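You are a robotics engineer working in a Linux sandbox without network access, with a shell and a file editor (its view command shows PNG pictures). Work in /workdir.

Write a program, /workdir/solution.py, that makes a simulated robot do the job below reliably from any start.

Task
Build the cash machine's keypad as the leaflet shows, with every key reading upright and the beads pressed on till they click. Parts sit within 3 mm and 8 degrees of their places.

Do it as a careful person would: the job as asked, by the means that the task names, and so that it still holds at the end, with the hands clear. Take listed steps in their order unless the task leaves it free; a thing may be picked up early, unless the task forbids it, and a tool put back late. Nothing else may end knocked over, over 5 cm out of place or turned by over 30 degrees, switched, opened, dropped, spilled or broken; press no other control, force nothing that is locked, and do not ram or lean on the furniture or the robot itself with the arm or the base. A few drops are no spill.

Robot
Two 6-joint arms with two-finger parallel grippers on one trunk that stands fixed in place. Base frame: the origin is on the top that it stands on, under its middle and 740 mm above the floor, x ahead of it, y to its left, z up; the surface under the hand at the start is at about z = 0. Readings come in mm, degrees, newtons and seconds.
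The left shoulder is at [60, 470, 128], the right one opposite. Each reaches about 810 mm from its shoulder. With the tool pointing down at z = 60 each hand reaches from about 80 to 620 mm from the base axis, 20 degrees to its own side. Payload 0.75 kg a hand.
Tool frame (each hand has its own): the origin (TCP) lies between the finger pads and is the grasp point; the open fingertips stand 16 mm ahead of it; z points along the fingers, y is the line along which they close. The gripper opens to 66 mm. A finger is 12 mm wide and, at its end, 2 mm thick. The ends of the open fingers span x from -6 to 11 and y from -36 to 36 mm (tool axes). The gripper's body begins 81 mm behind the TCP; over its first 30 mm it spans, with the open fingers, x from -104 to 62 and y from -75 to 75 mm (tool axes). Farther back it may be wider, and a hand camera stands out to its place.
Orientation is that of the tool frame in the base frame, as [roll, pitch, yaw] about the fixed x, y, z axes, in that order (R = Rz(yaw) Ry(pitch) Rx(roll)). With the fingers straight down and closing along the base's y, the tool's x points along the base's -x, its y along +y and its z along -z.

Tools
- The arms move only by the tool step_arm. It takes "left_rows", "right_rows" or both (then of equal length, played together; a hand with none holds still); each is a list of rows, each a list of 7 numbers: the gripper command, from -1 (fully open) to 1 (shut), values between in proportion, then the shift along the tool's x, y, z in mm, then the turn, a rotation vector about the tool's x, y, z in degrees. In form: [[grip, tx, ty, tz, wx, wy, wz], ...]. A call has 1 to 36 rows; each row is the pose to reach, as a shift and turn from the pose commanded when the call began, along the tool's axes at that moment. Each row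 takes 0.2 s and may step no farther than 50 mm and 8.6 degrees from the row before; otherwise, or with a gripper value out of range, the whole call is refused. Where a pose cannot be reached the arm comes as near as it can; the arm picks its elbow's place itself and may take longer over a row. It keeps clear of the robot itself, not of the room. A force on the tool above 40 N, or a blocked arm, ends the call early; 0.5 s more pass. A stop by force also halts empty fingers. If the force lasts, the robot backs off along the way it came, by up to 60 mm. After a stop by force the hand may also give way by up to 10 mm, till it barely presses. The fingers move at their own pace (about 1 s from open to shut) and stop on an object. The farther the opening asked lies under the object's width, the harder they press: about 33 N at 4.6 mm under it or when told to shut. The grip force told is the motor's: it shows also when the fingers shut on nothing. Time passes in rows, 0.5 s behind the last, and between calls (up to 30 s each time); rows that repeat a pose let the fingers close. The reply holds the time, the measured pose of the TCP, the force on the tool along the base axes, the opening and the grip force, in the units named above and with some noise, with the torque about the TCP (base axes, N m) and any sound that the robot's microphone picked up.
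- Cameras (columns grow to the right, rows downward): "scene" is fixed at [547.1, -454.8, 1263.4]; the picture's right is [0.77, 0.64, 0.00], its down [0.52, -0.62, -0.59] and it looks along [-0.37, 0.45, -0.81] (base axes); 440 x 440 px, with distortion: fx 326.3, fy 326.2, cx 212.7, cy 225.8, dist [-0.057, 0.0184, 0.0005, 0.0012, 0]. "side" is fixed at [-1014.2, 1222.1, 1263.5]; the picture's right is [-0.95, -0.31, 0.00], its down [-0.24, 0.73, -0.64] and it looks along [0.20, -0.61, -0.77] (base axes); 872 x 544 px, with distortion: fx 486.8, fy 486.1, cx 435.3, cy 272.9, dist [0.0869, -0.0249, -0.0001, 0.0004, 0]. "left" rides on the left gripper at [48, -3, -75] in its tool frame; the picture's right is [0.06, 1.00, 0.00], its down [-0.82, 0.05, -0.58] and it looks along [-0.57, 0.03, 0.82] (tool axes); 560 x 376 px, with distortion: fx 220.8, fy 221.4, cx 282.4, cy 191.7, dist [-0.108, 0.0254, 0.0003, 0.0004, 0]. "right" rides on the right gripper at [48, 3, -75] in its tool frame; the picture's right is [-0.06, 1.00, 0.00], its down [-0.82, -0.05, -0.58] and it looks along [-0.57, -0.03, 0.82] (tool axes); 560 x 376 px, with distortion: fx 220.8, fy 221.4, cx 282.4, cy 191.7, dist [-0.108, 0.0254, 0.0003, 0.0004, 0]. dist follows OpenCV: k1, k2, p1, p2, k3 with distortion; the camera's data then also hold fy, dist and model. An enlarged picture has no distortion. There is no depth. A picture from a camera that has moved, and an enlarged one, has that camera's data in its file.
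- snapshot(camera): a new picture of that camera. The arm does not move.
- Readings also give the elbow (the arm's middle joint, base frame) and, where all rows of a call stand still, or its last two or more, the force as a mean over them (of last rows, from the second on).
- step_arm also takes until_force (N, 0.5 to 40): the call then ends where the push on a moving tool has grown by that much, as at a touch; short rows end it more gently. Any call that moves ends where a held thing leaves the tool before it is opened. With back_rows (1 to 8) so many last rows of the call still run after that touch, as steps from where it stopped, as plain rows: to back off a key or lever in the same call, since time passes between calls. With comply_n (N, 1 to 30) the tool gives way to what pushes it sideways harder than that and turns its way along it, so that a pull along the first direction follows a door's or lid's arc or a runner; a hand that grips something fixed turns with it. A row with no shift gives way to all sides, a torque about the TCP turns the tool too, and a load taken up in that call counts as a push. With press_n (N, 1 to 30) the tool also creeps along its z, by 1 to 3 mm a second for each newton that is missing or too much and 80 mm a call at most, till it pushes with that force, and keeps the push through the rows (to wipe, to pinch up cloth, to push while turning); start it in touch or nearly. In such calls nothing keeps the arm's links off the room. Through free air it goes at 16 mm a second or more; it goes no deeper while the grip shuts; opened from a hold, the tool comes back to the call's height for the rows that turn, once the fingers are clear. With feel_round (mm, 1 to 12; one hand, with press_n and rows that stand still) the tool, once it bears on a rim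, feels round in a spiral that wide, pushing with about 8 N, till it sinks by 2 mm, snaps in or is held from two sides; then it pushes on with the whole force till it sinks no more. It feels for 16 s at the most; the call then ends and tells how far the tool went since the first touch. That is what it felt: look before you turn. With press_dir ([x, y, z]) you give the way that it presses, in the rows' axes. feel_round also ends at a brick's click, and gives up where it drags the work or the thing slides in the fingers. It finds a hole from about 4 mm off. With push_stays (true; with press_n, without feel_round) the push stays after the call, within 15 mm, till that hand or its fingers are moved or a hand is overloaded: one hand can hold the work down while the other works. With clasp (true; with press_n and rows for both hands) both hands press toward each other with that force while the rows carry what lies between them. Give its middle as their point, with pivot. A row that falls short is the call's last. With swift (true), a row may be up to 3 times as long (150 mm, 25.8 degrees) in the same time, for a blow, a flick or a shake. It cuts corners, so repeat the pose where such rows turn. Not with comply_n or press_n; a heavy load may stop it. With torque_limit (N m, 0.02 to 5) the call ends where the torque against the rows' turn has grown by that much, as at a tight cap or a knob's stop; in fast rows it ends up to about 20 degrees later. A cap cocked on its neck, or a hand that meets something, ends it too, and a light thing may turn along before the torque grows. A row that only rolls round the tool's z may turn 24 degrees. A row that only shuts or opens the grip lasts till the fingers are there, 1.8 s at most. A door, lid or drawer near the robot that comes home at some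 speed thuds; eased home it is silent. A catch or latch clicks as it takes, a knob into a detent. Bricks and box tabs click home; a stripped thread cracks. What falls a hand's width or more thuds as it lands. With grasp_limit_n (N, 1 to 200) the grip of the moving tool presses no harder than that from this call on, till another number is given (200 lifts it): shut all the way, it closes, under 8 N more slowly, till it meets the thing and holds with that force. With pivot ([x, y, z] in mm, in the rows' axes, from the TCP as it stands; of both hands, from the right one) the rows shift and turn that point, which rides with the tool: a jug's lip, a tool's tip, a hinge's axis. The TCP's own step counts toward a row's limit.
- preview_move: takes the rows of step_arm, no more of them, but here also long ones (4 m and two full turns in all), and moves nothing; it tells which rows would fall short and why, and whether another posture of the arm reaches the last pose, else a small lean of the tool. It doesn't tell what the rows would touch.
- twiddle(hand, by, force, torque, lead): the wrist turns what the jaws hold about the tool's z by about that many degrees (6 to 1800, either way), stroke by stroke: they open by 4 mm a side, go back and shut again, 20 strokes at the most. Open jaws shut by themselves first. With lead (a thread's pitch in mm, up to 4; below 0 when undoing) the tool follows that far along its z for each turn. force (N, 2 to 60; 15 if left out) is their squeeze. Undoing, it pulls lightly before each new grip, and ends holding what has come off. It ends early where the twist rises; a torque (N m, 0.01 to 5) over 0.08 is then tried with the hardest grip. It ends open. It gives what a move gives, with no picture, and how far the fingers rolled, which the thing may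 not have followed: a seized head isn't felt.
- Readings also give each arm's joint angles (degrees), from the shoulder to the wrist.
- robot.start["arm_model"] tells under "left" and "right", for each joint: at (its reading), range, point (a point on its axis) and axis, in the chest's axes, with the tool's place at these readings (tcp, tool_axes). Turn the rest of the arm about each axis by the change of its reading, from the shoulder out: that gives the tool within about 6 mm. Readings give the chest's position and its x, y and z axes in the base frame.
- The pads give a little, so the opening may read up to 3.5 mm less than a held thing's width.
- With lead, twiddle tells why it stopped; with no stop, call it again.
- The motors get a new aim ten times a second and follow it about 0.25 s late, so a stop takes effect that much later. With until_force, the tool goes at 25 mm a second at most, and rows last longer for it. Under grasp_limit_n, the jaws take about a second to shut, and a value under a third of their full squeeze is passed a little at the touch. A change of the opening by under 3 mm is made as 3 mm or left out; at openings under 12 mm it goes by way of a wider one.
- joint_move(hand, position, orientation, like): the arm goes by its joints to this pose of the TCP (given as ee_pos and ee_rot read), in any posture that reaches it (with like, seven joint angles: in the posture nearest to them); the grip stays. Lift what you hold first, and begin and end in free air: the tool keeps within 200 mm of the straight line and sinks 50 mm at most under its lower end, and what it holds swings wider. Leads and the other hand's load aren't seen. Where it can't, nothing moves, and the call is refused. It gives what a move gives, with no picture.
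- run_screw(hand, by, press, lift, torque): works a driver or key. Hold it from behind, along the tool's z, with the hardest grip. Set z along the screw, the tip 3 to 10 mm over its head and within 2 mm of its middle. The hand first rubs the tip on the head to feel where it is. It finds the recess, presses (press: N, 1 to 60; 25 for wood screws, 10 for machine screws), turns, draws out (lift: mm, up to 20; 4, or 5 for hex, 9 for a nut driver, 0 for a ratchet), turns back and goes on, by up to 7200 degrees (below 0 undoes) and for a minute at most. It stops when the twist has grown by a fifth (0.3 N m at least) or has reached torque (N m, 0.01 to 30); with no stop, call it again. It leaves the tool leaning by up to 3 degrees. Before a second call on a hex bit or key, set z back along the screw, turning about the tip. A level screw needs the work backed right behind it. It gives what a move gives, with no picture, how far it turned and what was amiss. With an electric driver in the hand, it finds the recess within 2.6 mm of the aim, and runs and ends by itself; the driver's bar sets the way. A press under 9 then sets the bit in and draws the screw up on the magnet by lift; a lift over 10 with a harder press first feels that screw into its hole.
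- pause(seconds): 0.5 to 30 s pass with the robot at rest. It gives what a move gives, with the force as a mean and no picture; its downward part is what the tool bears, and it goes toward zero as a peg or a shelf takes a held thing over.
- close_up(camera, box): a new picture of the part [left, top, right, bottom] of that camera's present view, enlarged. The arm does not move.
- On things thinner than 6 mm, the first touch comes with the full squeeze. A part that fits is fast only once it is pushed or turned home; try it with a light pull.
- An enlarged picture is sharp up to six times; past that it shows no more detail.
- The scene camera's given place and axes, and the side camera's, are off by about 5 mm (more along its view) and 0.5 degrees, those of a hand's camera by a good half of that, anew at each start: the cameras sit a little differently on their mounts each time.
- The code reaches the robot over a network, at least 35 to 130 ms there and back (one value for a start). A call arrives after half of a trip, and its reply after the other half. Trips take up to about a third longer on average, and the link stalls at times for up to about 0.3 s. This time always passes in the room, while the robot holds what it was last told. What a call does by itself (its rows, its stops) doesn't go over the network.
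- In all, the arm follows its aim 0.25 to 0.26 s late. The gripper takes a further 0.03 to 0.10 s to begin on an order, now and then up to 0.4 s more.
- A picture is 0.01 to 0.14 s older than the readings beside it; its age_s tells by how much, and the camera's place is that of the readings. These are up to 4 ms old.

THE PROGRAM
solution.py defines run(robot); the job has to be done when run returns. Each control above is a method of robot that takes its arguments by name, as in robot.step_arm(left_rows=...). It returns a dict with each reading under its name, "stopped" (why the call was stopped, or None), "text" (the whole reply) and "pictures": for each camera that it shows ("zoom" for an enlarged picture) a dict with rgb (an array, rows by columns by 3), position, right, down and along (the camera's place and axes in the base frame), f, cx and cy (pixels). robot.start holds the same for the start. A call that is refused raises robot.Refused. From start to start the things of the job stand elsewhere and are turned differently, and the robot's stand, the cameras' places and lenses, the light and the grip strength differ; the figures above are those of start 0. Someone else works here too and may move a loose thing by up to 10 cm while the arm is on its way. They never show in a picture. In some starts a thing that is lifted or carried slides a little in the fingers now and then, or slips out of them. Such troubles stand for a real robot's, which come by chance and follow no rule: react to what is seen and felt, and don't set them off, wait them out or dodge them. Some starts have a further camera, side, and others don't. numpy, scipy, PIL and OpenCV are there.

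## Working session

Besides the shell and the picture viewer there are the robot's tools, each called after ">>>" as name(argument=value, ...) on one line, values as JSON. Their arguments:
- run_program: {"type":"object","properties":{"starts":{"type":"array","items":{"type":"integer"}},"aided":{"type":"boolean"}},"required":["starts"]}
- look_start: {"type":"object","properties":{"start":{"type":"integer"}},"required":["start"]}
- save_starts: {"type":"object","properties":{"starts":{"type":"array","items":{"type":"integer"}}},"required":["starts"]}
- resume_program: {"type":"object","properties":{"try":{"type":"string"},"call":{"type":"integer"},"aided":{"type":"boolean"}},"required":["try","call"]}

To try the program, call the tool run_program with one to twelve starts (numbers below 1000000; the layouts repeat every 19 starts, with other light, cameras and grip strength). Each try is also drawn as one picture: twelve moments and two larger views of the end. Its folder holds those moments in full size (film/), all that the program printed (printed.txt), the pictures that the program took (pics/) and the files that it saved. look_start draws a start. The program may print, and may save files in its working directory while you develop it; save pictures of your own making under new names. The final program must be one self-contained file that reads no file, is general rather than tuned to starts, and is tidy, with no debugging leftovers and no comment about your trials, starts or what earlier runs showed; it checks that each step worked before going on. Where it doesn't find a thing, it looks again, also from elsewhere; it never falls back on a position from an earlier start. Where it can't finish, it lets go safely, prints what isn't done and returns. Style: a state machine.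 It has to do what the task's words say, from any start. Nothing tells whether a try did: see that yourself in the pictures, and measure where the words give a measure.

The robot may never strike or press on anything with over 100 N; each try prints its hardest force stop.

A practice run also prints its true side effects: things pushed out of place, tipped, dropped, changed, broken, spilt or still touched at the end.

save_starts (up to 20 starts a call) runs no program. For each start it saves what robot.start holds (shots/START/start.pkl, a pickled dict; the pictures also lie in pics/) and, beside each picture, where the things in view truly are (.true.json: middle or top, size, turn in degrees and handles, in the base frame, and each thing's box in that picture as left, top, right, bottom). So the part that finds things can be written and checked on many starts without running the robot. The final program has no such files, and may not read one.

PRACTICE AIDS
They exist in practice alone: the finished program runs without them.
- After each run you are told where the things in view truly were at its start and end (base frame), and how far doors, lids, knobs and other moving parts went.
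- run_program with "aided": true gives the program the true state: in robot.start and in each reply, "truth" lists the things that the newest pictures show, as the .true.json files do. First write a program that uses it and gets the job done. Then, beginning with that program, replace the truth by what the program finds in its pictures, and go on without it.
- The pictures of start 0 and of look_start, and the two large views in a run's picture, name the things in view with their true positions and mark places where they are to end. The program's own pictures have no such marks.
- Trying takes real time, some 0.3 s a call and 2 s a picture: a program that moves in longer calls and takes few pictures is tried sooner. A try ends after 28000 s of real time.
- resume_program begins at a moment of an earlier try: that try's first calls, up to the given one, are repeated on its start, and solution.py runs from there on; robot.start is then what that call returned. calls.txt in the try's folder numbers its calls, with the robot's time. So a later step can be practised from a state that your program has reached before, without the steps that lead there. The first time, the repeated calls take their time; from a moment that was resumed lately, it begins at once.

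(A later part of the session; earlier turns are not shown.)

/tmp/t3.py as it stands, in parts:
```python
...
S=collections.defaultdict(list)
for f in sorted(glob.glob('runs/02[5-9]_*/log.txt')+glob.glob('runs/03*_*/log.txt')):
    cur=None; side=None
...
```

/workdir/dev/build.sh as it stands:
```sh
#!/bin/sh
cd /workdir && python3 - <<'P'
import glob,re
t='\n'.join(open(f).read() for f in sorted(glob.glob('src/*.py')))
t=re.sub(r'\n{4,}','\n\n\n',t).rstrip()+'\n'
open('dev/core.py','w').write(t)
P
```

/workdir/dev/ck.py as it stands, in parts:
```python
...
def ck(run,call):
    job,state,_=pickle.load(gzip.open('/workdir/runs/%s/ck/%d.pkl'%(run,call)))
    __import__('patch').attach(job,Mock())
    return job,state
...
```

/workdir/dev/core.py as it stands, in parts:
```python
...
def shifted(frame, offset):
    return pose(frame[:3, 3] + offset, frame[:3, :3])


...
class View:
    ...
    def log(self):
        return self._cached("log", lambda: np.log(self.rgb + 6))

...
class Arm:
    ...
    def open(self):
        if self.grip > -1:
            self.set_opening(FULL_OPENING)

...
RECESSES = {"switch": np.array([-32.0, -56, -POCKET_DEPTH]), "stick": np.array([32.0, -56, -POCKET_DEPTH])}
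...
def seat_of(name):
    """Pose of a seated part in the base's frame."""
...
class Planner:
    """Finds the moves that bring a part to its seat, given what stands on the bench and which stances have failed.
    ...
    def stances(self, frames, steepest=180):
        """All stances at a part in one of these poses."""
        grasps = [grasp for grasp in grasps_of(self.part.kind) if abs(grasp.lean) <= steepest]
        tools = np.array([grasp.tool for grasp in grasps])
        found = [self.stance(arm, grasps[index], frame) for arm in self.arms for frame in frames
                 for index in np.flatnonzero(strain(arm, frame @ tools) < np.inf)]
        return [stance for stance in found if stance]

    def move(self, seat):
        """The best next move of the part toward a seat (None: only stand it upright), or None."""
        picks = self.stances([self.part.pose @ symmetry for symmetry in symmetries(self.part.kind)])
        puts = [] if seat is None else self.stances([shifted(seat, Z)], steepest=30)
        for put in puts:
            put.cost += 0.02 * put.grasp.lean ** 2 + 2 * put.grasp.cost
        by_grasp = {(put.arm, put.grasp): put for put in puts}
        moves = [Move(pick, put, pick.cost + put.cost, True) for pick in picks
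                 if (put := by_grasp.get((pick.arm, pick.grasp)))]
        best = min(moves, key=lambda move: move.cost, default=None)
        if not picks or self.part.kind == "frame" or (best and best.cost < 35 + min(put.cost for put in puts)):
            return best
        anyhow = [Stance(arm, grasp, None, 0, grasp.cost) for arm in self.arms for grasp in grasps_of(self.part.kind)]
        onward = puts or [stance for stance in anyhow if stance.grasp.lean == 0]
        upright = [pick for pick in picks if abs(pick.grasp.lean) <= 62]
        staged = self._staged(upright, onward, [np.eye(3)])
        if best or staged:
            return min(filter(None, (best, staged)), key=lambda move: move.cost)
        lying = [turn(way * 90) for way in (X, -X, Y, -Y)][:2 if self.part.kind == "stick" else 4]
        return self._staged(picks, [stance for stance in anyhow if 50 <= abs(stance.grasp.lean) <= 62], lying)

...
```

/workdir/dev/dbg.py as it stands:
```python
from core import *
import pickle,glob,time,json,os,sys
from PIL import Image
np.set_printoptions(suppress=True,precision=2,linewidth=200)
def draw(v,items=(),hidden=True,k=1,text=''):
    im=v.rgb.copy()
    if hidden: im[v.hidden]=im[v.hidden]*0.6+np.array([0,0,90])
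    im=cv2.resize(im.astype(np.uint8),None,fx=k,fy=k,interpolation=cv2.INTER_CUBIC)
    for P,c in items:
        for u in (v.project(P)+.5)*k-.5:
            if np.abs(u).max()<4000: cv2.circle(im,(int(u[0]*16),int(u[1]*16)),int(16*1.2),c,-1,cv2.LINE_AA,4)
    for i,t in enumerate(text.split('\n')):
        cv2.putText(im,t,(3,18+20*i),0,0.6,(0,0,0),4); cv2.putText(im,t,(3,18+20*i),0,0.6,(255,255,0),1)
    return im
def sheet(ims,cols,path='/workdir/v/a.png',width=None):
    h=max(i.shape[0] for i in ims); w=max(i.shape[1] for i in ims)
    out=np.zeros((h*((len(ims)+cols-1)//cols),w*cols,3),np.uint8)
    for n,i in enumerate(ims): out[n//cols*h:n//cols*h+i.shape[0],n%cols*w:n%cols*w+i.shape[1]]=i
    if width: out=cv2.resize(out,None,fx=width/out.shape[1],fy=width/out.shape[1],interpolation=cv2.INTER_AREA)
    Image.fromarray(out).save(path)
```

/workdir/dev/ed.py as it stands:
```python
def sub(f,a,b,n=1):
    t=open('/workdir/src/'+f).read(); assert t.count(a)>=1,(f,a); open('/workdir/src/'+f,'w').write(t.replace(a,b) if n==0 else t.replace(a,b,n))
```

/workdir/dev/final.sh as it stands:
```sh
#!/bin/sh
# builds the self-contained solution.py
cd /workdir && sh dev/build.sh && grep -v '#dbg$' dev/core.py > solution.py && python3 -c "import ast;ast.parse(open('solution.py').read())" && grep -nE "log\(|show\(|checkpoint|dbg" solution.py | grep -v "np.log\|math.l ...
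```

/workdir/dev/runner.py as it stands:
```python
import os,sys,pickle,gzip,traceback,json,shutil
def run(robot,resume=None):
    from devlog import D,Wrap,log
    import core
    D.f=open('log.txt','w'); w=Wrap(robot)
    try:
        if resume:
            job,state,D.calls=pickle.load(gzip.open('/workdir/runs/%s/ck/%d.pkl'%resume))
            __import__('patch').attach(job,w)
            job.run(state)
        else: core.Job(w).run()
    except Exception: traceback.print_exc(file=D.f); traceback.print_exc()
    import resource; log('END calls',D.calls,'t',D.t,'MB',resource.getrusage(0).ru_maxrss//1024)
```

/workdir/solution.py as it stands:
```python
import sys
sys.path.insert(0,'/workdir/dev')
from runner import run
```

```bash
cd /workdir; for d in runs/035_*; do echo $d $(grep -c "^   down" $d/log.txt) $(grep -c "^== SEAT" $d/log.txt) $(grep -c "^== SURVEY" $d/log.txt) $(grep -c "^== DIAG" $d/log.txt); grep -E "TROUBLE|NO MOVE|STOPPED|BLOCKED" $d/log.txt | cut -c1-200; done; sed -i "s#glob.glob('runs/02\[5-9\]_\*/log.txt')+glob.glob('runs/03\*_\*/log.txt')#glob.glob(__import__('sys').argv[1])#" /tmp/t3.py; python3 /tmp/t3.py 'runs/035_*/log.txt' | grep -v "^    "; grep -B14 -A6 "TROUBLE" runs/035_start793/log.txt | cut -c1-260; grep -E "^ move|^==" runs/035_start792/log.txt | awk '/^==/{c=$(NF-4)} /^ move/{print c, $0}' | cut -c1-110
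```

```text
runs/035_start784 19 17 2 0
runs/035_start785 18 17 1 0
runs/035_start788 18 17 1 0
runs/035_start789 17 17 1 2
runs/035_start790 17 17 1 0
runs/035_start791 20 17 1 0
runs/035_start792 19 17 2 2
runs/035_start793 17 18 2 0
   STOPPED stopped in row 4 (right hand): the held thing left the tool; the commanded pose is now the measured one
TROUBLE a move of the right arm was cut short
runs/035_start794 17 19 2 0
TROUBLE the fingers sit too low on the switch
TROUBLE the fingers sit too low on the stick
switch 9 {1: 6, 2: 2, 3: 1}
stick 9 {1: 7, 2: 1, 3: 1}
frame 9 {1: 9}
bead 27 {1: 27}
key 81 {1: 79, 2: 2}
confirm 9 {1: 9}
cancel 9 {1: 9}
   in hand [0.3 -2.4 0.0 0.3 0.0 0.5]
== SEAT frame call 297 t 478 cpu 60
   berth 15 30 273
   err right 0 2 [-0.3 -0.8 4.6 1.2 -3.8 -3.1] [-1.3 -0.2 -1.6]
   err right 0 13 [-1.1 3.6 -0.6 -4.8 1.9 -1.3] [1.4 -2.0 -2.6]
   err right 0 2 [1.1 4.4 -4.3 -4.7 2.4 1.2] [1.1 0.4 -1.4]
   glance right True [0.0 -0.0 -0.0 -0.1 -0.2 0.1] [50.0 19.0 94.0 5.0 66.0 145.0]
   refit frame 0.91 0.50 1.00 [0.0 -0.0 0.0 0.0 -0.0 0.0]
      pic 56 call 302
   in hand [0.2 -2.4 0.0 0.2 0.0 0.5]
   miss [0.4 0.2 -0.2 -1.3 -0.5 -3.8]
   err right 0 2 [-0.9 0.5 -4.2 -3.7 2.4 2.7] [2.3 -0.0 1.6]
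   STOPPED stopped in row 4 (right hand): the held thing left the tool; the commanded pose is now the measured one
   TEXT ['stopped in row 4 (right hand): the held thing left the tool; the commanded pose is now the measured one']
TROUBLE a move of the right arm was cut short
== RECOVER frame call 304 t 489 cpu 60
   recover 0.00 [335.7 -108.0 55.0]
   err right 0 7 [-0.0 1.7 3.7 0.1 -2.1 0.3] [-0.8 -1.0 -3.2]
   berth 12 28 102
   err right 0 12 [-0.7 2.3 3.2 3.1 -1.9 0.3] [-0.5 0.2 -3.0]
   glance right True [0.0 -0.0 0.0 -0.2 0.1 0.0] [38.0 24.0 72.0 23.0 91.0 72.0]
118  move switch right final cost 10.07 lean -10.00 10.00 gaps 7 5 caution 1.00
154  move stick left [257.8 60.4 15.5] cost 35.41 lean 0.00 0.03 gaps 7 7 caution 1.00
178  move stick right final cost 6.55 lean 0.00 0.00 gaps 7 5 caution 1.00
212  move frame right final cost 1.04 lean 0.00 0.19 gaps 7 7 caution 1.00
235  move bead 1 right final cost 5.35 lean 0.00 0.00 gaps 7 5 caution 1.00
292  move bead 2 right final cost 8.80 lean 10.00 10.00 gaps 7 5 caution 1.00
351  move bead 3 right [477.8 -159.6 16.4] cost 46.27 lean 105.00 15.00 gaps 7 7 caution 1.00
376  move bead 3 right [277.8 -279.6 17.4] cost 55.66 lean -60.00 30.00 gaps 7 7 caution 1.00
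396  move bead 3 right final cost 2.00 lean 0.00 0.00 gaps 7 5 caution 1.00
429  move 1 left final cost 36.47 lean -30.00 17.22 gaps 7 7 caution 1.00
456  move 2 right final cost 0.71 lean 0.00 0.00 gaps 7 7 caution 1.00
507  move 3 left [257.8 60.4 18.5] cost 31.48 lean 0.00 0.00 gaps 7 7 caution 1.00
528  move 3 right final cost 4.58 lean 0.00 0.00 gaps 7 7 caution 1.00
561  move 4 left [257.8 60.4 18.5] cost 41.97 lean -10.00 15.69 gaps 7 7 caution 1.00
581  move 4 right final cost 4.43 lean 0.00 0.00 gaps 7 7 caution 1.00
610  move 5 right [237.8 -339.6 18.5] cost 35.98 lean 20.00 3.88 gaps 7 7 caution 1.00
641  move 5 right final cost 20.78 lean 10.00 10.00 gaps 7 3 caution 1.00
672  move 6 left [257.8 60.4 18.5] cost 43.78 lean 0.00 0.00 gaps 7 7 caution 1.00
694  move 6 right final cost 13.50 lean 0.00 0.00 gaps 7 4 caution 1.00
719  move 7 right final cost 8.90 lean -10.00 11.31 gaps 7 7 caution 1.00
749  move 8 left final cost 23.76 lean 10.00 10.00 gaps 7 3 caution 1.00
910  move 8 right final cost 19.18 lean 10.00 10.00 gaps 7 3 caution 1.00
943  move 9 right final cost 38.02 lean -20.00 20.00 gaps 7 3 caution 1.00
971  move confirm right final cost 4.00 lean 0.00 0.00 gaps 7 7 caution 1.00
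1003  move cancel left [317.8 60.4 18.5] cost 36.41 lean 0.00 0.00 gaps 7 7 caution 1.00
1023  move cancel right final cost 8.80 lean -10.00 10.00 gaps 7 5 caution 1.00
```

```bash
cd /workdir; grep -E "^ move (switch|stick)|TROUBLE|in hand|^== (SEAT|STAGE|RECOVER) (switch|stick)" runs/035_start794/log.txt | head -32 | cut -c1-130; for s in 789 792; do echo $s; grep -E "pushed|narrow end|^== (DIAG|PRESS)|CHECK bead [0-9] [0-9]|down" runs/035_start$s/log.txt | sed -n '/PRESS/,$p' | head -24| cut -c1-130; done; grep -h pushed runs/03[2-5]_*/log.txt | awk '{print $2,$6}' | sort | uniq -c
```

```text
 move switch left final cost 45.05 lean 30.00 2.86 gaps 7 5 caution 1.00
   in hand [0.5 -1.3 -0.0 0.3 0.1 -0.8]
== SEAT switch call 127 t 186 cpu 28
TROUBLE the fingers sit too low on the switch
== RECOVER switch call 127 t 186 cpu 28
   in hand [0.8 -1.3 0.1 0.3 0.2 -0.8]
   in hand [0.9 -1.3 0.1 0.3 0.2 -0.8]
 move switch left [476.9 -31.6 14.0] cost 63.04 lean 30.00 3.08 gaps 7 7 caution 1.00
   in hand [-0.3 -1.0 0.1 0.8 -0.1 -1.5]
== STAGE switch call 149 t 210 cpu 30
   in hand [-0.4 -1.5 0.0 1.1 -0.1 -1.9]
 move switch right final cost 13.05 lean 10.00 10.00 gaps 7 5 caution 1.00
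   in hand [-0.8 -0.2 -0.5 1.0 -0.2 0.5]
== SEAT switch call 172 t 248 cpu 31
   in hand [-1.4 -0.2 -0.2 0.9 -0.3 0.4]
 move stick left [296.9 108.4 15.5] cost 49.72 lean 0.00 0.03 gaps 7 7 caution 1.00
   in hand [-0.0 0.6 0.2 -0.6 -0.0 -0.3]
== STAGE stick call 197 t 291 cpu 34
   in hand [-0.6 0.6 0.1 -0.4 -0.1 -0.4]
 move stick right final cost 21.62 lean 20.00 20.00 gaps 7 5 caution 1.00
 move stick right final cost 41.19 lean -30.00 29.97 gaps 7 5 caution 1.00
   in hand [0.3 -0.2 -0.1 -0.9 0.0 -0.5]
== SEAT stick call 293 t 454 cpu 53
TROUBLE the fingers sit too low on the stick
== RECOVER stick call 293 t 454 cpu 53
   in hand [0.2 -0.0 0.0 -0.9 0.0 -0.5]
   in hand [0.4 -0.1 -0.1 -0.8 0.0 -0.3]
 move stick left [296.9 108.4 15.5] cost 48.29 lean 0.00 0.02 gaps 7 7 caution 1.00
   in hand [-0.1 1.3 -0.1 0.3 -0.0 -0.8]
== STAGE stick call 318 t 488 cpu 55
   in hand [-0.4 1.0 -0.2 0.3 -0.0 -1.0]
 move stick right final cost 21.62 lean 20.00 20.00 gaps 7 5 caution 1.00
789
== PRESS bead 1 call 300 t 459 cpu 65
   pushed 36 [2.7 -2.7 24.2] True [0.1 0.4 -0.0 -0.4 0.3 -4.2]
CHECK bead 1 0 [0.0 -0.3 0.4 -0.6 -0.9 2.0]
== DIAGNOSE bead 1 call 312 t 473 cpu 66
   narrow end 0.11
== PRESS bead 1 call 317 t 483 cpu 66
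   pushed 36 [5.4 -2.8 26.5] True [-0.2 0.3 0.1 -0.6 0.7 -2.0]
CHECK bead 1 0 [0.0 -0.2 0.4 -0.5 -1.2 0.8]
   down [-0.1 0.1 -0.1 -0.1 0.1 -0.7] [3.1 7.3 4.7]
== PRESS bead 2 call 355 t 543 cpu 71
   pushed 20 [3.4 9.8 17.7] True [0.3 0.0 0.1 -0.6 -0.7 -1.2]
CHECK bead 2 0 [-0.0 -0.0 -0.1 -0.2 -0.7 0.8]
   down [-0.2 0.3 0.1 -0.1 -1.0 -1.4] [-2.8 -3.3 1.2]
== PRESS bead 3 call 390 t 593 cpu 73
   pushed 40 [2.3 2.4 23.6] True [-0.7 0.5 0.4 -1.6 -1.4 -10.4]
CHECK bead 3 0 [-0.4 2.2 0.7 -0.5 -0.3 1.7]
== DIAGNOSE bead 3 call 403 t 608 cpu 73
   narrow end 0.09
== PRESS bead 3 call 408 t 616 cpu 74
   pushed 28 [2.7 5.4 19.5] True [-0.1 0.1 0.3 -0.3 0.0 -2.0]
CHECK bead 3 0 [-0.8 2.6 -0.1 -0.7 -0.2 0.5]
   down [-0.2 -0.1 -0.1 -0.3 -0.5 0.6] [4.7 -6.2 0.9]
   down [0.0 0.0 0.2 0.2 -0.5 0.6] [7.4 10.8 2.9]
   down [-0.3 -0.1 0.1 0.0 -0.3 0.3] [-4.4 5.9 -2.8]
792
== PRESS bead 1 call 258 t 386 cpu 44
   pushed 32 [9.3 10.1 27.6] False [-0.3 0.2 0.1 0.1 0.6 -6.9]
CHECK bead 1 0 [-2.9 0.7 0.9 -0.2 -1.7 0.8]
== DIAGNOSE bead 1 call 270 t 399 cpu 45
   narrow end 0.13
== PRESS bead 1 call 276 t 412 cpu 45
   pushed 24 [-8.0 -8.7 14.2] True [-0.3 0.1 0.0 -0.0 -0.0 -1.8]
CHECK bead 1 0 [0.1 -0.4 -0.4 0.0 -1.0 0.8]
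   down [0.0 0.1 0.1 -0.1 0.7 -1.1] [1.1 0.6 4.2]
== PRESS bead 2 call 316 t 479 cpu 52
   pushed 36 [3.3 7.8 31.3] False [-0.3 -0.1 -0.1 -0.2 -0.4 -7.5]
CHECK bead 2 0 [2.2 -1.1 0.9 0.2 -1.2 1.1]
== DIAGNOSE bead 2 call 329 t 493 cpu 53
   narrow end 0.12
== PRESS bead 2 call 333 t 501 cpu 53
   pushed 28 [-0.5 1.0 18.3] True [-0.1 -0.2 0.0 -0.4 -0.1 -2.1]
CHECK bead 2 0 [2.1 -1.4 2.6 -0.0 -1.4 -0.3]
   down [-0.2 0.2 -0.1 -0.9 0.4 -1.1] [-4.1 -3.6 4.1]
== PRESS bead 3 call 418 t 634 cpu 62
   pushed 32 [-1.7 -1.4 18.1] True [-0.5 0.2 -0.1 -0.5 -0.0 -5.7]
CHECK bead 3 0 [-2.5 0.8 1.4 -0.5 -1.2 -0.5]
   down [0.0 0.2 -0.2 -0.5 0.4 -0.1] [1.7 -5.5 -0.4]
   down [0.3 -0.4 -0.1 0.0 0.2 0.1] [7.3 8.4 4.3]
   down [-0.4 0.3 0.3 0.1 -0.4 -2.8] [1.7 1.1 1.0]
      2 16 True
     27 20 True
     43 24 True
      8 28 True
      4 32 False
      4 32 True
      5 36 False
      7 36 True
      2 40 False
      1 40 True
      1 8 True
```

```bash
cd /workdir; cat runs/033_start258/printed.txt; grep -H "left the tool" runs/0[12][0-9]_*/log.txt runs/03*/log.txt | grep STOPPED | cut -d: -f1 | uniq -c; for f in runs/032_start243 runs/035_start793; do grep -E "^==|in hand|STOPPED|traced|CHECK frame|^ move" $f/log.txt | sed -n '/move frame/,/move bead/p' | cut -c1-120; done
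```

```text
Trouble at confirm: a move of the right arm was cut short
The keypad is built.
      1 runs/019_start16/log.txt
      1 runs/019_start6/log.txt
      1 runs/023_start0/log.txt
      1 runs/032_start243/log.txt
      1 runs/035_start793/log.txt
 move frame right final cost 1.17 lean 0.00 0.82 gaps 7 7 caution 1.00
== PICK frame call 267 t 396 cpu 45
   in hand [0.1 -0.1 -0.1 0.1 -0.1 0.6]
== SEAT frame call 281 t 422 cpu 48
   STOPPED stopped in row 8 (right hand): the held thing left the tool; the commanded pose is now the measured one
== RECOVER frame call 283 t 427 cpu 48
   traced 0.71 0.85 [398.8 -207.3 37.5]
== CHOOSE frame call 296 t 445 cpu 71
 move frame right final cost 3.97 lean 0.00 11.98 gaps 7 7 caution 1.00
== PICK frame call 296 t 445 cpu 71
   in hand [-0.1 -0.1 0.1 0.6 -0.1 -0.5]
== SEAT frame call 308 t 485 cpu 73
   in hand [-0.0 -0.0 0.1 0.5 -0.1 -0.4]
== CHECK frame call 320 t 502 cpu 73
CHECK frame 0 [0.1 -0.1 0.1 0.6 0.8 0.4]
== CHOOSE frame call 322 t 502 cpu 73
 move bead 1 left final cost 4.07 lean 0.00 0.00 gaps 7 5 caution 1.00
 move frame right final cost 1.11 lean 0.00 0.56 gaps 7 7 caution 1.00
== PICK frame call 285 t 459 cpu 58
   in hand [0.3 -2.4 0.0 0.3 0.0 0.5]
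== SEAT frame call 297 t 478 cpu 60
   in hand [0.2 -2.4 0.0 0.2 0.0 0.5]
   STOPPED stopped in row 4 (right hand): the held thing left the tool; the commanded pose is now the measured one
== RECOVER frame call 304 t 489 cpu 60
   traced 0.85 0.87 [337.6 -108.7 35.2]
== CHOOSE frame call 317 t 508 cpu 86
 move frame right final cost 3.94 lean 0.00 0.01 gaps 7 7 caution 1.00
== PICK frame call 317 t 508 cpu 87
   in hand [-0.1 0.3 -0.4 0.4 -0.1 -0.4]
== SEAT frame call 329 t 552 cpu 87
   in hand [-0.1 0.3 -0.4 0.4 -0.1 -0.3]
== CHECK frame call 342 t 571 cpu 88
CHECK frame 0 [0.1 -0.0 0.0 0.6 1.1 0.2]
== CHOOSE frame call 344 t 571 cpu 88
 move bead 1 right final cost 14.06 lean -10.00 10.00 gaps 7 5 caution 1.00
```

```bash
cd /workdir/dev; cat > /tmp/e4.py <<'E'
from ed import sub
sub('k_grasp.py','''        puts = [] if seat is None else self.stances([shifted(seat, Z)], steepest=30)
''','''        height = -0.5 if self.part.kind in RECESSES else 1.0
        puts = [] if seat is None else self.stances([shifted(seat, height * Z)], steepest=30)
''')
E
cat > /tmp/t9.py <<'E'
import sys; sys.path.insert(0,'/workdir/dev')
from ck import *
import core,glob,os,re
core.log=lambda *a:None
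for run in ('035_start794','035_start789','035_start784','035_start785','035_start791','034_start778','034_start779'):
    calls=[int(m) for m in re.findall(r'== CHOOSE \S+ call (\d+)',open('/workdir/runs/%s/log.txt'%run).read())]
    job,state=ck(run,calls[0])
    out=[]
    for name in ('switch','stick'):
        part=job.bench.part(name); pl=Planner(job.hands.arms,job.bench,part); seat=job.bench.base@seat_of(name)
        for h in (1,-0.5):
            puts=pl.stances([shifted(seat,h*Z)],steepest=30)
            out.append('%s %.1f: %d (lean30 %d) min %.0f'%(name,h,len(puts),sum(abs(p.grasp.lean)==30 for p in puts),min(p.cost for p in puts)))
    print(run,job.bench.base[:2,3],' | '.join(out))
E
PYTHONPATH=. python3 /tmp/e4.py; sh build.sh; python3 /tmp/t9.py
```

```text
035_start794 [332. -62.] switch 1.0: 51 (lean30 12) min 2 | switch -0.5: 42 (lean30 6) min 2 | stick 1.0: 21 (lean30 4) min 2 | stick -0.5: 17 (lean30 2) min 2
035_start789 [333.   40.4] switch 1.0: 63 (lean30 4) min 2 | switch -0.5: 58 (lean30 2) min 2 | stick 1.0: 20 (lean30 0) min 2 | stick -0.5: 16 (lean30 0) min 2
035_start784 [282.8 -59.1] switch 1.0: 43 (lean30 8) min 2 | switch -0.5: 36 (lean30 4) min 2 | stick 1.0: 21 (lean30 4) min 2 | stick -0.5: 17 (lean30 2) min 2
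035_start785 [286.6  -9.2] switch 1.0: 57 (lean30 8) min 2 | switch -0.5: 50 (lean30 4) min 2 | stick 1.0: 22 (lean30 4) min 2 | stick -0.5: 17 (lean30 2) min 2
035_start791 [ 333.7 -114. ] switch 1.0: 45 (lean30 10) min 2 | switch -0.5: 37 (lean30 5) min 2 | stick 1.0: 21 (lean30 4) min 2 | stick -0.5: 17 (lean30 2) min 2Traceback (most recent call last):
  File "/tmp/t9.py", line 12, in <module>
    puts=pl.stances([shifted(seat,h*Z)],steepest=30)
  File "/workdir/dev/core.py", line 2042, in stances
    grasps = [grasp for grasp in grasps_of(self.part.kind) if abs(grasp.lean) <= steepest]
                                           ^^^^^^^^^^^^^^
AttributeError: 'NoneType' object has no attribute 'kind'
```

```bash
cd /workdir; sh dev/final.sh; cp solution.py /tmp/solution_036.py; rm -rf /tmp/src_036; cp -r src /tmp/src_036; wc -l solution.py; grep -n -E "#dbg|log\(|show\(|checkpoint|open\(.*['\"]|pickle|workdir" solution.py; head -30 solution.py; python3 -c "import ast;ast.parse(open('solution.py').read())"
```

```text
264:    def log(self):
  2751  16796 137750 solution.py
2751 solution.py
264:    def log(self):
265:        return self._cached("log", lambda: np.log(self.rgb + 6))
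281:        logs = np.log(smooth + 3)
299:    light, weight = np.log(view.rgb.sum(2) + 10), mat.astype(np.float32)
"""Builds the cardboard keypad: switch, stick, frame, beads and keys, in the leaflet's order.

The hand cameras do all the seeing. The ruling of the cutting mat tells where a hand truly is, and each part is found
by fitting its edges. The state machine is the class Job at the end of the file:

    SURVEY -> CHOOSE -> PICK -> SEAT (-> PRESS) -> CHECK (-> DIAGNOSE) -> CHOOSE ... -> REVIEW -> END

STAGE takes the place of SEAT where a part has to be turned or handed over, and a step that fails leads to RECOVER.
"""
import collections
import contextlib
import copy
import enum
import functools
import itertools
import math
import re
from dataclasses import dataclass

import cv2
import numpy as np
from scipy.ndimage import gaussian_filter1d
from scipy.spatial.transform import Rotation

# ---------------------------------------------------------------- geometry (mm, degrees)

X, Y, Z = np.eye(3)


def turn(vector):
```

>>> run_program(starts=[795,796,797,798,799,800,801,802,803,804,805,806])

```text
start 795: the program ran to its end; ended at 1057 s after 804 calls; force stops 0; side effects: none; picture: runs/036_start795/film.png
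truly, at the start (base frame, mm): push switch middle [358.0, 78.0, 16.0], turned 46.0 degrees; spring stick middle [447.0, 54.0, 16.0], turned 12.0 degrees; key frame middle [350.0, -365.0, 23.0], turned -90.0 degrees; number one key middle [308.0, 295.0, 11.0], turned 94.0 degrees; number two key middle [97.0, -212.0, 11.0], turned 75.0 degrees; number three key middle [435.0, 140.0, 19.0], turned -89.0 degrees; number four key middle [380.0, 125.0, 19.0], turned 46.0 degrees; number five key middle [173.0, -398.0, 19.0], turned 119.0 degrees; number six key middle [365.0, 271.0, 19.0], turned -23.0 degrees; number seven key middle [120.0, -312.0, 11.0], turned 88.0 degrees; number eight key middle [352.0, 213.0, 19.0], turned -153.0 degrees; number nine key middle [291.0, 108.0, 19.0], turned 165.0 degrees; cancel key middle [455.0, 242.0, 16.0], turned -61.0 degrees; confirm key middle [229.0, -376.0, 19.0], turned -23.0 degrees; red bead middle [427.0, -119.0, 16.0], turned 138.0 degrees; red bead middle [297.0, -240.0, 16.0], turned -92.0 degrees
truly, at the end (base frame, mm): push switch middle [248.0, -166.0, 22.0], turned -90.0 degrees; spring stick middle [278.0, -166.0, 22.0], turned -90.0 degrees; key frame middle [280.0, -109.0, 35.0], turned -90.0 degrees; number one key middle [319.0, -43.0, 43.0], turned -90.0 degrees; number two key middle [319.0, -81.0, 43.0], turned -90.0 degrees; number three key middle [319.0, -119.0, 43.0], turned -90.0 degrees; number four key middle [281.0, -43.0, 43.0], turned -90.0 degrees; number five key middle [281.0, -81.0, 43.0], turned -90.0 degrees; number six key middle [281.0, -119.0, 43.0], turned -90.0 degrees; number seven key middle [243.0, -42.0, 43.0], turned -90.0 degrees; number eight key middle [243.0,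 -81.0, 43.0], turned -90.0 degrees; number nine key middle [242.0, -119.0, 43.0], turned -90.0 degrees; cancel key middle [310.0, -165.0, 41.0], turned -90.0 degrees; confirm key middle [256.0, -166.0, 41.0], turned -90.0 degrees; red bead middle [218.0, -20.0, 46.0], turned -12.0 degrees; red bead middle [280.0, -202.0, 46.0], turned 34.0 degrees
The keypad is built.

start 796: the simulator could not run this start; take another

start 797: the program ran to its end; ended at 1114 s after 808 calls; force stops 0; side effects: none; picture: runs/036_start797/film.png
truly, at the start (base frame, mm): push switch middle [508.0, -11.0, 11.0], turned -83.0 degrees; spring stick middle [407.0, 215.0, 16.0], turned -90.0 degrees; key frame middle [400.0, -265.0, 23.0], turned -90.0 degrees; number one key middle [250.0, 167.0, 19.0], turned -111.0 degrees; number two key middle [216.0, -83.0, 19.0], turned 136.0 degrees; number three key middle [277.0, 283.0, 19.0], turned 65.0 degrees; number four key middle [480.0, 317.0, 19.0], turned 31.0 degrees; number five key middle [241.0, -302.0, 19.0], turned -93.0 degrees; number six key middle [305.0, 358.0, 19.0], turned 81.0 degrees; number seven key middle [140.0, -59.0, 11.0], turned -58.0 degrees; number eight key middle [493.0, 259.0, 19.0], turned 136.0 degrees; number nine key middle [521.0, 20.0, 13.0], turned 79.0 degrees; cancel key middle [357.0, 269.0, 19.0], turned 38.0 degrees; confirm key middle [248.0, -382.0, 19.0], turned -109.0 degrees; red bead middle [440.0, 161.0, 16.0], turned 118.0 degrees; red bead middle [487.0, 188.0, 16.0], turned 0.0 degrees
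truly, at the end (base frame, mm): spring stick middle [328.0, -66.0, 22.0], turned -90.0 degrees; key frame middle [331.0, -9.0, 35.0], turned -90.0 degrees; number one key middle [369.0, 57.0, 43.0], turned -90.0 degrees; number two key middle [369.0, 18.0, 43.0], turned -90.0 degrees; number three key middle [369.0, -19.0, 43.0], turned -90.0 degrees; number four key middle [331.0, 57.0, 43.0], turned -90.0 degrees; number five key middle [332.0, 19.0, 43.0], turned -90.0 degrees; number six key middle [331.0, -19.0, 43.0], turned -90.0 degrees; number seven key middle [293.0, 57.0, 43.0], turned -90.0 degrees; number eight key middle [294.0, 18.0, 43.0], turned -90.0 degrees; number nine key middle [293.0, -19.0, 43.0], turned -90.0 degrees; cancel key middle [363.0, -65.0, 41.0], turned -90.0 degrees; confirm key middle [306.0, -65.0, 41.0], turned -90.0 degrees; red bead middle [330.0, -102.0, 46.0], turned -177.0 degrees; red bead middle [268.0, 80.0, 46.0], turned 178.0 degrees; red bead middle [392.0, 80.0, 46.0], turned -23.0 degrees
The keypad is built.

start 798: the program ran to its end; ended at 1124 s after 826 calls; force stops 0; side effects: none; picture: runs/036_start798/film.png
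truly, at the start (base frame, mm): push switch middle [336.0, 220.0, 16.0], turned -101.0 degrees; spring stick middle [425.0, 252.0, 23.0], turned -102.0 degrees; key frame middle [350.0, -215.0, 23.0], turned -90.0 degrees; number one key middle [205.0, 401.0, 19.0], turned 33.0 degrees; number two key middle [103.0, 18.0, 11.0], turned -165.0 degrees; number three key middle [172.0, 67.0, 19.0], turned 1.0 degrees; number four key middle [458.0, 322.0, 15.0], turned 127.0 degrees; number five key middle [229.0, -210.0, 19.0], turned 42.0 degrees; number seven key middle [94.0, -117.0, 11.0], turned -172.0 degrees; number eight key middle [331.0, 387.0, 19.0], turned -135.0 degrees; number nine key middle [399.0, 56.0, 19.0], turned 159.0 degrees; cancel key middle [418.0, 418.0, 19.0], turned 44.0 degrees; confirm key middle [169.0, -251.0, 19.0], turned 87.0 degrees; red bead middle [406.0, 205.0, 16.0], turned 13.0 degrees; red bead middle [410.0, 0.0, 16.0], turned 53.0 degrees; red bead middle [403.0, -72.0, 16.0], turned 109.0 degrees
truly, at the end (base frame, mm): push switch middle [248.0, -16.0, 22.0], turned 180.0 degrees; spring stick middle [279.0, -17.0, 22.0], turned -90.0 degrees; key frame middle [280.0, 41.0, 35.0], turned -90.0 degrees; number one key middle [318.0, 106.0, 43.0], turned -90.0 degrees; number two key middle [318.0, 68.0, 43.0], turned -90.0 degrees; number three key middle [318.0, 30.0, 43.0], turned -90.0 degrees; number four key middle [280.0, 107.0, 43.0], turned -90.0 degrees; number five key middle [280.0, 68.0, 43.0], turned -90.0 degrees; number seven key middle [242.0, 107.0, 43.0], turned -91.0 degrees; number eight key middle [241.0, 69.0, 43.0], turned -91.0 degrees; number nine key middle [241.0, 32.0, 43.0], turned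 -90.0 degrees; cancel key middle [310.0, -16.0, 41.0], turned -90.0 degrees; confirm key middle [254.0, -15.0, 41.0], turned -90.0 degrees; red bead middle [343.0, 130.0, 46.0], turned 133.0 degrees; red bead middle [219.0, 130.0, 46.0], turned 8.0 degrees; red bead middle [280.0, -52.0, 46.0], turned 22.0 degrees
The keypad is built.

start 799: the program ran to its end; ended at 1221 s after 862 calls; force stops 0; side effects: none; picture: runs/036_start799/film.png
truly, at the start (base frame, mm): push switch middle [357.0, 93.0, 16.0], turned -67.0 degrees; spring stick middle [487.0, 47.0, 16.0], turned -4.0 degrees; key frame middle [400.0, -365.0, 23.0], turned -90.0 degrees; number one key middle [218.0, 310.0, 11.0], turned 123.0 degrees; number two key middle [93.0, -155.0, 11.0], turned 162.0 degrees; number three key middle [281.0, 46.0, 19.0], turned 78.0 degrees; number four key middle [367.0, 255.0, 19.0], turned 55.0 degrees; number five key middle [270.0, -385.0, 19.0], turned -87.0 degrees; number six key middle [490.0, 203.0, 19.0], turned 95.0 degrees; number seven key middle [219.0, -225.0, 19.0], turned 1.0 degrees; number eight key middle [482.0, 245.0, 19.0], turned -81.0 degrees; number nine key middle [372.0, 23.0, 19.0], turned 52.0 degrees; cancel key middle [483.0, 154.0, 19.0], turned 96.0 degrees; confirm key middle [247.0, -455.0, 19.0], turned -45.0 degrees; red bead middle [504.0, -189.0, 8.0], turned -104.0 degrees; red bead middle [446.0, -55.0, 16.0], turned -78.0 degrees
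truly, at the end (base frame, mm): push switch middle [298.0, -165.0, 22.0], turned -90.0 degrees; spring stick middle [329.0, -166.0, 22.0], turned -90.0 degrees; key frame middle [330.0, -110.0, 35.0], turned -90.0 degrees; number one key middle [368.0, -44.0, 43.0], turned -90.0 degrees; number two key middle [369.0, -82.0, 43.0], turned -90.0 degrees; number three key middle [368.0, -120.0, 43.0], turned -90.0 degrees; number four key middle [330.0, -44.0, 43.0], turned -90.0 degrees; number five key middle [330.0, -82.0, 43.0], turned -90.0 degrees; number six key middle [330.0, -120.0, 43.0], turned -90.0 degrees; number seven key middle [293.0, -44.0, 43.0], turned -90.0 degrees; number eight key middle [292.0, -82.0, 43.0], turned -90.0 degrees; number nine key middle [291.0, -120.0, 43.0], turned -90.0 degrees; cancel key middle [361.0, -166.0, 41.0], turned -90.0 degrees; confirm key middle [304.0, -167.0, 41.0], turned -90.0 degrees; red bead middle [330.0, -202.0, 46.0], turned -175.0 degrees; red bead middle [392.0, -20.0, 46.0], turned -80.0 degrees
The keypad is built.

start 800: the program ran to its end; ended at 1545 s after 1118 calls; force stops 0; side effects: none; picture: runs/036_start800/film.png
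truly, at the start (base frame, mm): push switch middle [429.0, 1.0, 16.0], turned 124.0 degrees; spring stick middle [342.0, 183.0, 16.0], turned -174.0 degrees; key frame middle [350.0, -315.0, 23.0], turned -90.0 degrees; number one key middle [287.0, 205.0, 19.0], turned 48.0 degrees; number two key middle [88.0, -91.0, 11.0], turned 79.0 degrees; number three key middle [275.0, 74.0, 19.0], turned 90.0 degrees; number four key middle [276.0, 356.0, 13.0], turned 159.0 degrees; number five key middle [144.0, -329.0, 13.0], turned -104.0 degrees; number six key middle [138.0, 233.0, 13.0], turned -87.0 degrees; number seven key middle [142.0, -220.0, 13.0], turned -106.0 degrees; number eight key middle [360.0, 377.0, 11.0], turned -18.0 degrees; number nine key middle [459.0, 148.0, 14.0], turned -98.0 degrees; cancel key middle [443.0, 273.0, 19.0], turned 52.0 degrees; confirm key middle [229.0, -424.0, 19.0], turned 71.0 degrees; red bead middle [454.0, -189.0, 8.0], turned -128.0 degrees; red bead middle [415.0, -141.0, 16.0], turned -44.0 degrees
truly, at the end (base frame, mm): spring stick middle [278.0, -116.0, 22.0], turned -90.0 degrees; key frame middle [279.0, -59.0, 35.0], turned -90.0 degrees; number one key middle [318.0, 6.0, 43.0], turned -90.0 degrees; number two key middle [318.0, -32.0, 43.0], turned -90.0 degrees; number three key middle [318.0, -70.0, 43.0], turned -90.0 degrees; number four key middle [280.0, 6.0, 43.0], turned -90.0 degrees; number five key middle [280.0, -32.0, 43.0], turned -90.0 degrees; number six key middle [280.0, -70.0, 43.0], turned -90.0 degrees; number seven key middle [241.0, 7.0, 43.0], turned -90.0 degrees; number eight key middle [241.0, -31.0, 43.0], turned -90.0 degrees; number nine key middle [241.0, -69.0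, 43.0], turned -90.0 degrees; cancel key middle [310.0, -116.0, 41.0], turned -90.0 degrees; confirm key middle [254.0, -115.0, 41.0], turned -90.0 degrees; red bead middle [280.0, -152.0, 46.0], turned 99.0 degrees; red bead middle [342.0, 30.0, 46.0], turned -94.0 degrees; red bead middle [218.0, 31.0, 46.0], turned -97.0 degrees
The keypad is built.

start 801: the program ran to its end; ended at 1888 s after 1248 calls; force stops 0; side effects: none; picture: runs/036_start801/film.png
truly, at the start (base frame, mm): push switch middle [458.0, -4.0, 16.0], turned -109.0 degrees; spring stick middle [407.0, 115.0, 16.0], turned -90.0 degrees; key frame middle [400.0, -365.0, 23.0], turned -90.0 degrees; number one key middle [518.0, 147.0, 13.0], turned 160.0 degrees; number two key middle [137.0, -241.0, 11.0], turned -2.0 degrees; number three key middle [220.0, 55.0, 19.0], turned -172.0 degrees; number four key middle [438.0, 179.0, 19.0], turned -139.0 degrees; number five key middle [270.0, -385.0, 19.0], turned -87.0 degrees; number six key middle [269.0, 164.0, 19.0], turned 20.0 degrees; number seven key middle [139.0, -182.0, 11.0], turned 50.0 degrees; number eight key middle [346.0, 184.0, 19.0], turned 133.0 degrees; number nine key middle [373.0, 70.0, 19.0], turned 84.0 degrees; cancel key middle [211.0, -52.0, 18.0], turned 87.0 degrees; confirm key middle [233.0, -433.0, 19.0], turned 77.0 degrees; red bead middle [514.0, -114.0, 8.0], turned -96.0 degrees; red bead middle [444.0, -128.0, 16.0], turned -139.0 degrees
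truly, at the end (base frame, mm): push switch middle [298.0, -165.0, 22.0], turned 180.0 degrees; spring stick middle [329.0, -165.0, 22.0], turned -90.0 degrees; key frame middle [331.0, -109.0, 35.0], turned -90.0 degrees; number one key middle [369.0, -42.0, 43.0], turned -90.0 degrees; number two key middle [369.0, -81.0, 43.0], turned -90.0 degrees; number three key middle [369.0, -119.0, 43.0], turned -90.0 degrees; number four key middle [331.0, -43.0, 43.0], turned -90.0 degrees; number five key middle [332.0, -80.0, 43.0], turned -90.0 degrees; number six key middle [332.0, -118.0, 43.0], turned -90.0 degrees; number seven key middle [294.0, -42.0, 43.0], turned -90.0 degrees; number eight key middle [293.0, -81.0, 43.0], turned -90.0 degrees; number nine key middle [293.0, -118.0, 43.0], turned -90.0 degrees; cancel key middle [362.0, -164.0, 41.0], turned -90.0 degrees; confirm key middle [306.0, -165.0, 41.0], turned -90.0 degrees; red bead middle [330.0, -202.0, 46.0], turned -79.0 degrees; red bead middle [392.0, -20.0, 46.0], turned -127.0 degrees
The keypad is built.

start 802: the program ran to its end; ended at 1178 s after 878 calls; force stops 0; side effects: none; picture: runs/036_start802/film.png
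truly, at the start (base frame, mm): push switch middle [441.0, 75.0, 16.0], turned 81.0 degrees; spring stick middle [406.0, 115.0, 16.0], turned -90.0 degrees; key frame middle [400.0, -365.0, 23.0], turned -90.0 degrees; number one key middle [240.0, 276.0, 19.0], turned 61.0 degrees; number two key middle [167.0, -147.0, 11.0], turned 152.0 degrees; number three key middle [332.0, 45.0, 19.0], turned -4.0 degrees; number four key middle [333.0, 261.0, 19.0], turned 80.0 degrees; number five key middle [225.0, -387.0, 19.0], turned -112.0 degrees; number six key middle [399.0, 194.0, 19.0], turned -86.0 degrees; number seven key middle [166.0, -241.0, 11.0], turned -68.0 degrees; number eight key middle [465.0, 187.0, 19.0], turned 116.0 degrees; number nine key middle [453.0, 0.0, 19.0], turned 129.0 degrees; cancel key middle [311.0, 108.0, 19.0], turned -176.0 degrees; confirm key middle [234.0, -444.0, 19.0], turned -62.0 degrees; red bead middle [449.0, -211.0, 16.0], turned -119.0 degrees; red bead middle [518.0, -337.0, 8.0], turned 88.0 degrees
truly, at the end (base frame, mm): push switch middle [298.0, -166.0, 22.0], turned 0.0 degrees; spring stick middle [328.0, -165.0, 22.0], turned -90.0 degrees; key frame middle [329.0, -110.0, 35.0], turned -90.0 degrees; number one key middle [368.0, -43.0, 43.0], turned -90.0 degrees; number two key middle [367.0, -81.0, 43.0], turned -90.0 degrees; number three key middle [367.0, -119.0, 43.0], turned -90.0 degrees; number four key middle [329.0, -43.0, 43.0], turned -90.0 degrees; number five key middle [329.0, -82.0, 43.0], turned -90.0 degrees; number six key middle [329.0, -120.0, 43.0], turned -90.0 degrees; number seven key middle [291.0, -44.0, 43.0], turned -90.0 degrees; number eight key middle [292.0, -82.0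, 43.0], turned -90.0 degrees; number nine key middle [291.0, -119.0, 43.0], turned -90.0 degrees; cancel key middle [360.0, -166.0, 41.0], turned -90.0 degrees; confirm key middle [304.0, -166.0, 41.0], turned -90.0 degrees; red bead middle [392.0, -20.0, 46.0], turned 143.0 degrees; red bead middle [330.0, -202.0, 46.0], turned -82.0 degrees
The keypad is built.

start 803: the program ran to its end; ended at 1229 s after 894 calls; force stops 0; side effects: none; picture: runs/036_start803/film.png
truly, at the start (base frame, mm): push switch middle [384.0, -131.0, 16.0], turned -120.0 degrees; spring stick middle [450.0, 130.0, 15.0], turned -56.0 degrees; key frame middle [350.0, -315.0, 23.0], turned -90.0 degrees; number one key middle [400.0, 285.0, 19.0], turned -137.0 degrees; number two key middle [78.0, -99.0, 11.0], turned -121.0 degrees; number three key middle [283.0, 167.0, 19.0], turned -8.0 degrees; number four key middle [153.0, 127.0, 15.0], turned 25.0 degrees; number five key middle [151.0, -300.0, 14.0], turned 10.0 degrees; number six key middle [237.0, 342.0, 15.0], turned -162.0 degrees; number seven key middle [210.0, -275.0, 19.0], turned -82.0 degrees; number eight key middle [156.0, 0.0, 15.0], turned -82.0 degrees; number nine key middle [300.0, 85.0, 19.0], turned 158.0 degrees; cancel key middle [243.0, 109.0, 19.0], turned -74.0 degrees; confirm key middle [188.0, -395.0, 19.0], turned 144.0 degrees; red bead middle [391.0, -184.0, 16.0], turned -122.0 degrees; red bead middle [457.0, -88.0, 8.0], turned -110.0 degrees
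truly, at the end (base frame, mm): push switch middle [247.0, -116.0, 22.0], turned 90.0 degrees; spring stick middle [277.0, -117.0, 22.0], turned -90.0 degrees; key frame middle [280.0, -61.0, 35.0], turned -90.0 degrees; number one key middle [319.0, 6.0, 43.0], turned -90.0 degrees; number two key middle [319.0, -33.0, 43.0], turned -90.0 degrees; number three key middle [318.0, -70.0, 43.0], turned -90.0 degrees; number four key middle [281.0, 6.0, 43.0], turned -90.0 degrees; number five key middle [280.0, -32.0, 43.0], turned -90.0 degrees; number six key middle [281.0, -70.0, 43.0], turned -90.0 degrees; number seven key middle [243.0, 6.0, 43.0], turned -90.0 degrees; number eight key middle [242.0, -32.0, 43.0], turned -90.0 degrees; number nine key middle [243.0, -71.0, 43.0], turned -91.0 degrees; cancel key middle [311.0, -117.0, 41.0], turned -90.0 degrees; confirm key middle [255.0, -117.0, 41.0], turned -90.0 degrees; red bead middle [342.0, 29.0, 46.0], turned 110.0 degrees; red bead middle [218.0, 30.0, 46.0], turned 39.0 degrees
The keypad is built.

start 804: the simulator could not run this start; take another

start 805: the simulator could not run this start; take another

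start 806: the program ran to its end; ended at 1300 s after 931 calls; force stops 0; side effects: none; picture: runs/036_start806/film.png
truly, at the start (base frame, mm): push switch middle [509.0, 51.0, 11.0], turned -163.0 degrees; spring stick middle [449.0, -13.0, 16.0], turned -2.0 degrees; key frame middle [400.0, -365.0, 23.0], turned -90.0 degrees; number one key middle [325.0, 186.0, 19.0], turned 82.0 degrees; number two key middle [252.0, -250.0, 19.0], turned 68.0 degrees; number three key middle [490.0, 217.0, 19.0], turned -137.0 degrees; number four key middle [236.0, 129.0, 19.0], turned 98.0 degrees; number five key middle [231.0, -346.0, 19.0], turned -92.0 degrees; number six key middle [191.0, 52.0, 13.0], turned 6.0 degrees; number seven key middle [141.0, -304.0, 11.0], turned 16.0 degrees; number eight key middle [261.0, 238.0, 19.0], turned 41.0 degrees; number nine key middle [520.0, -88.0, 13.0], turned -12.0 degrees; cancel key middle [378.0, 245.0, 19.0], turned 0.0 degrees; confirm key middle [209.0, -441.0, 17.0], turned -81.0 degrees; red bead middle [508.0, -178.0, 8.0], turned -148.0 degrees; red bead middle [465.0, -210.0, 16.0], turned -167.0 degrees
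truly, at the end (base frame, mm): push switch middle [299.0, -165.0, 22.0], turned -90.0 degrees; spring stick middle [329.0, -166.0, 22.0], turned -90.0 degrees; key frame middle [330.0, -110.0, 35.0], turned -90.0 degrees; number one key middle [369.0, -43.0, 43.0], turned -90.0 degrees; number two key middle [369.0, -81.0, 43.0], turned -90.0 degrees; number three key middle [368.0, -119.0, 43.0], turned -90.0 degrees; number four key middle [330.0, -44.0, 43.0], turned -90.0 degrees; number five key middle [330.0, -82.0, 43.0], turned -90.0 degrees; number six key middle [330.0, -120.0, 43.0], turned -90.0 degrees; number seven key middle [292.0, -44.0, 43.0], turned -90.0 degrees; number eight key middle [293.0, -82.0, 43.0], turned -89.0 degrees; number nine key middle [292.0, -120.0, 43.0], turned -90.0 degrees; cancel key middle [361.0, -167.0, 41.0], turned -90.0 degrees; confirm key middle [306.0, -166.0, 41.0], turned -90.0 degrees; red bead middle [331.0, -201.0, 46.0], turned 169.0 degrees; red bead middle [269.0, -19.0, 46.0], turned -96.0 degrees
The keypad is built.
```

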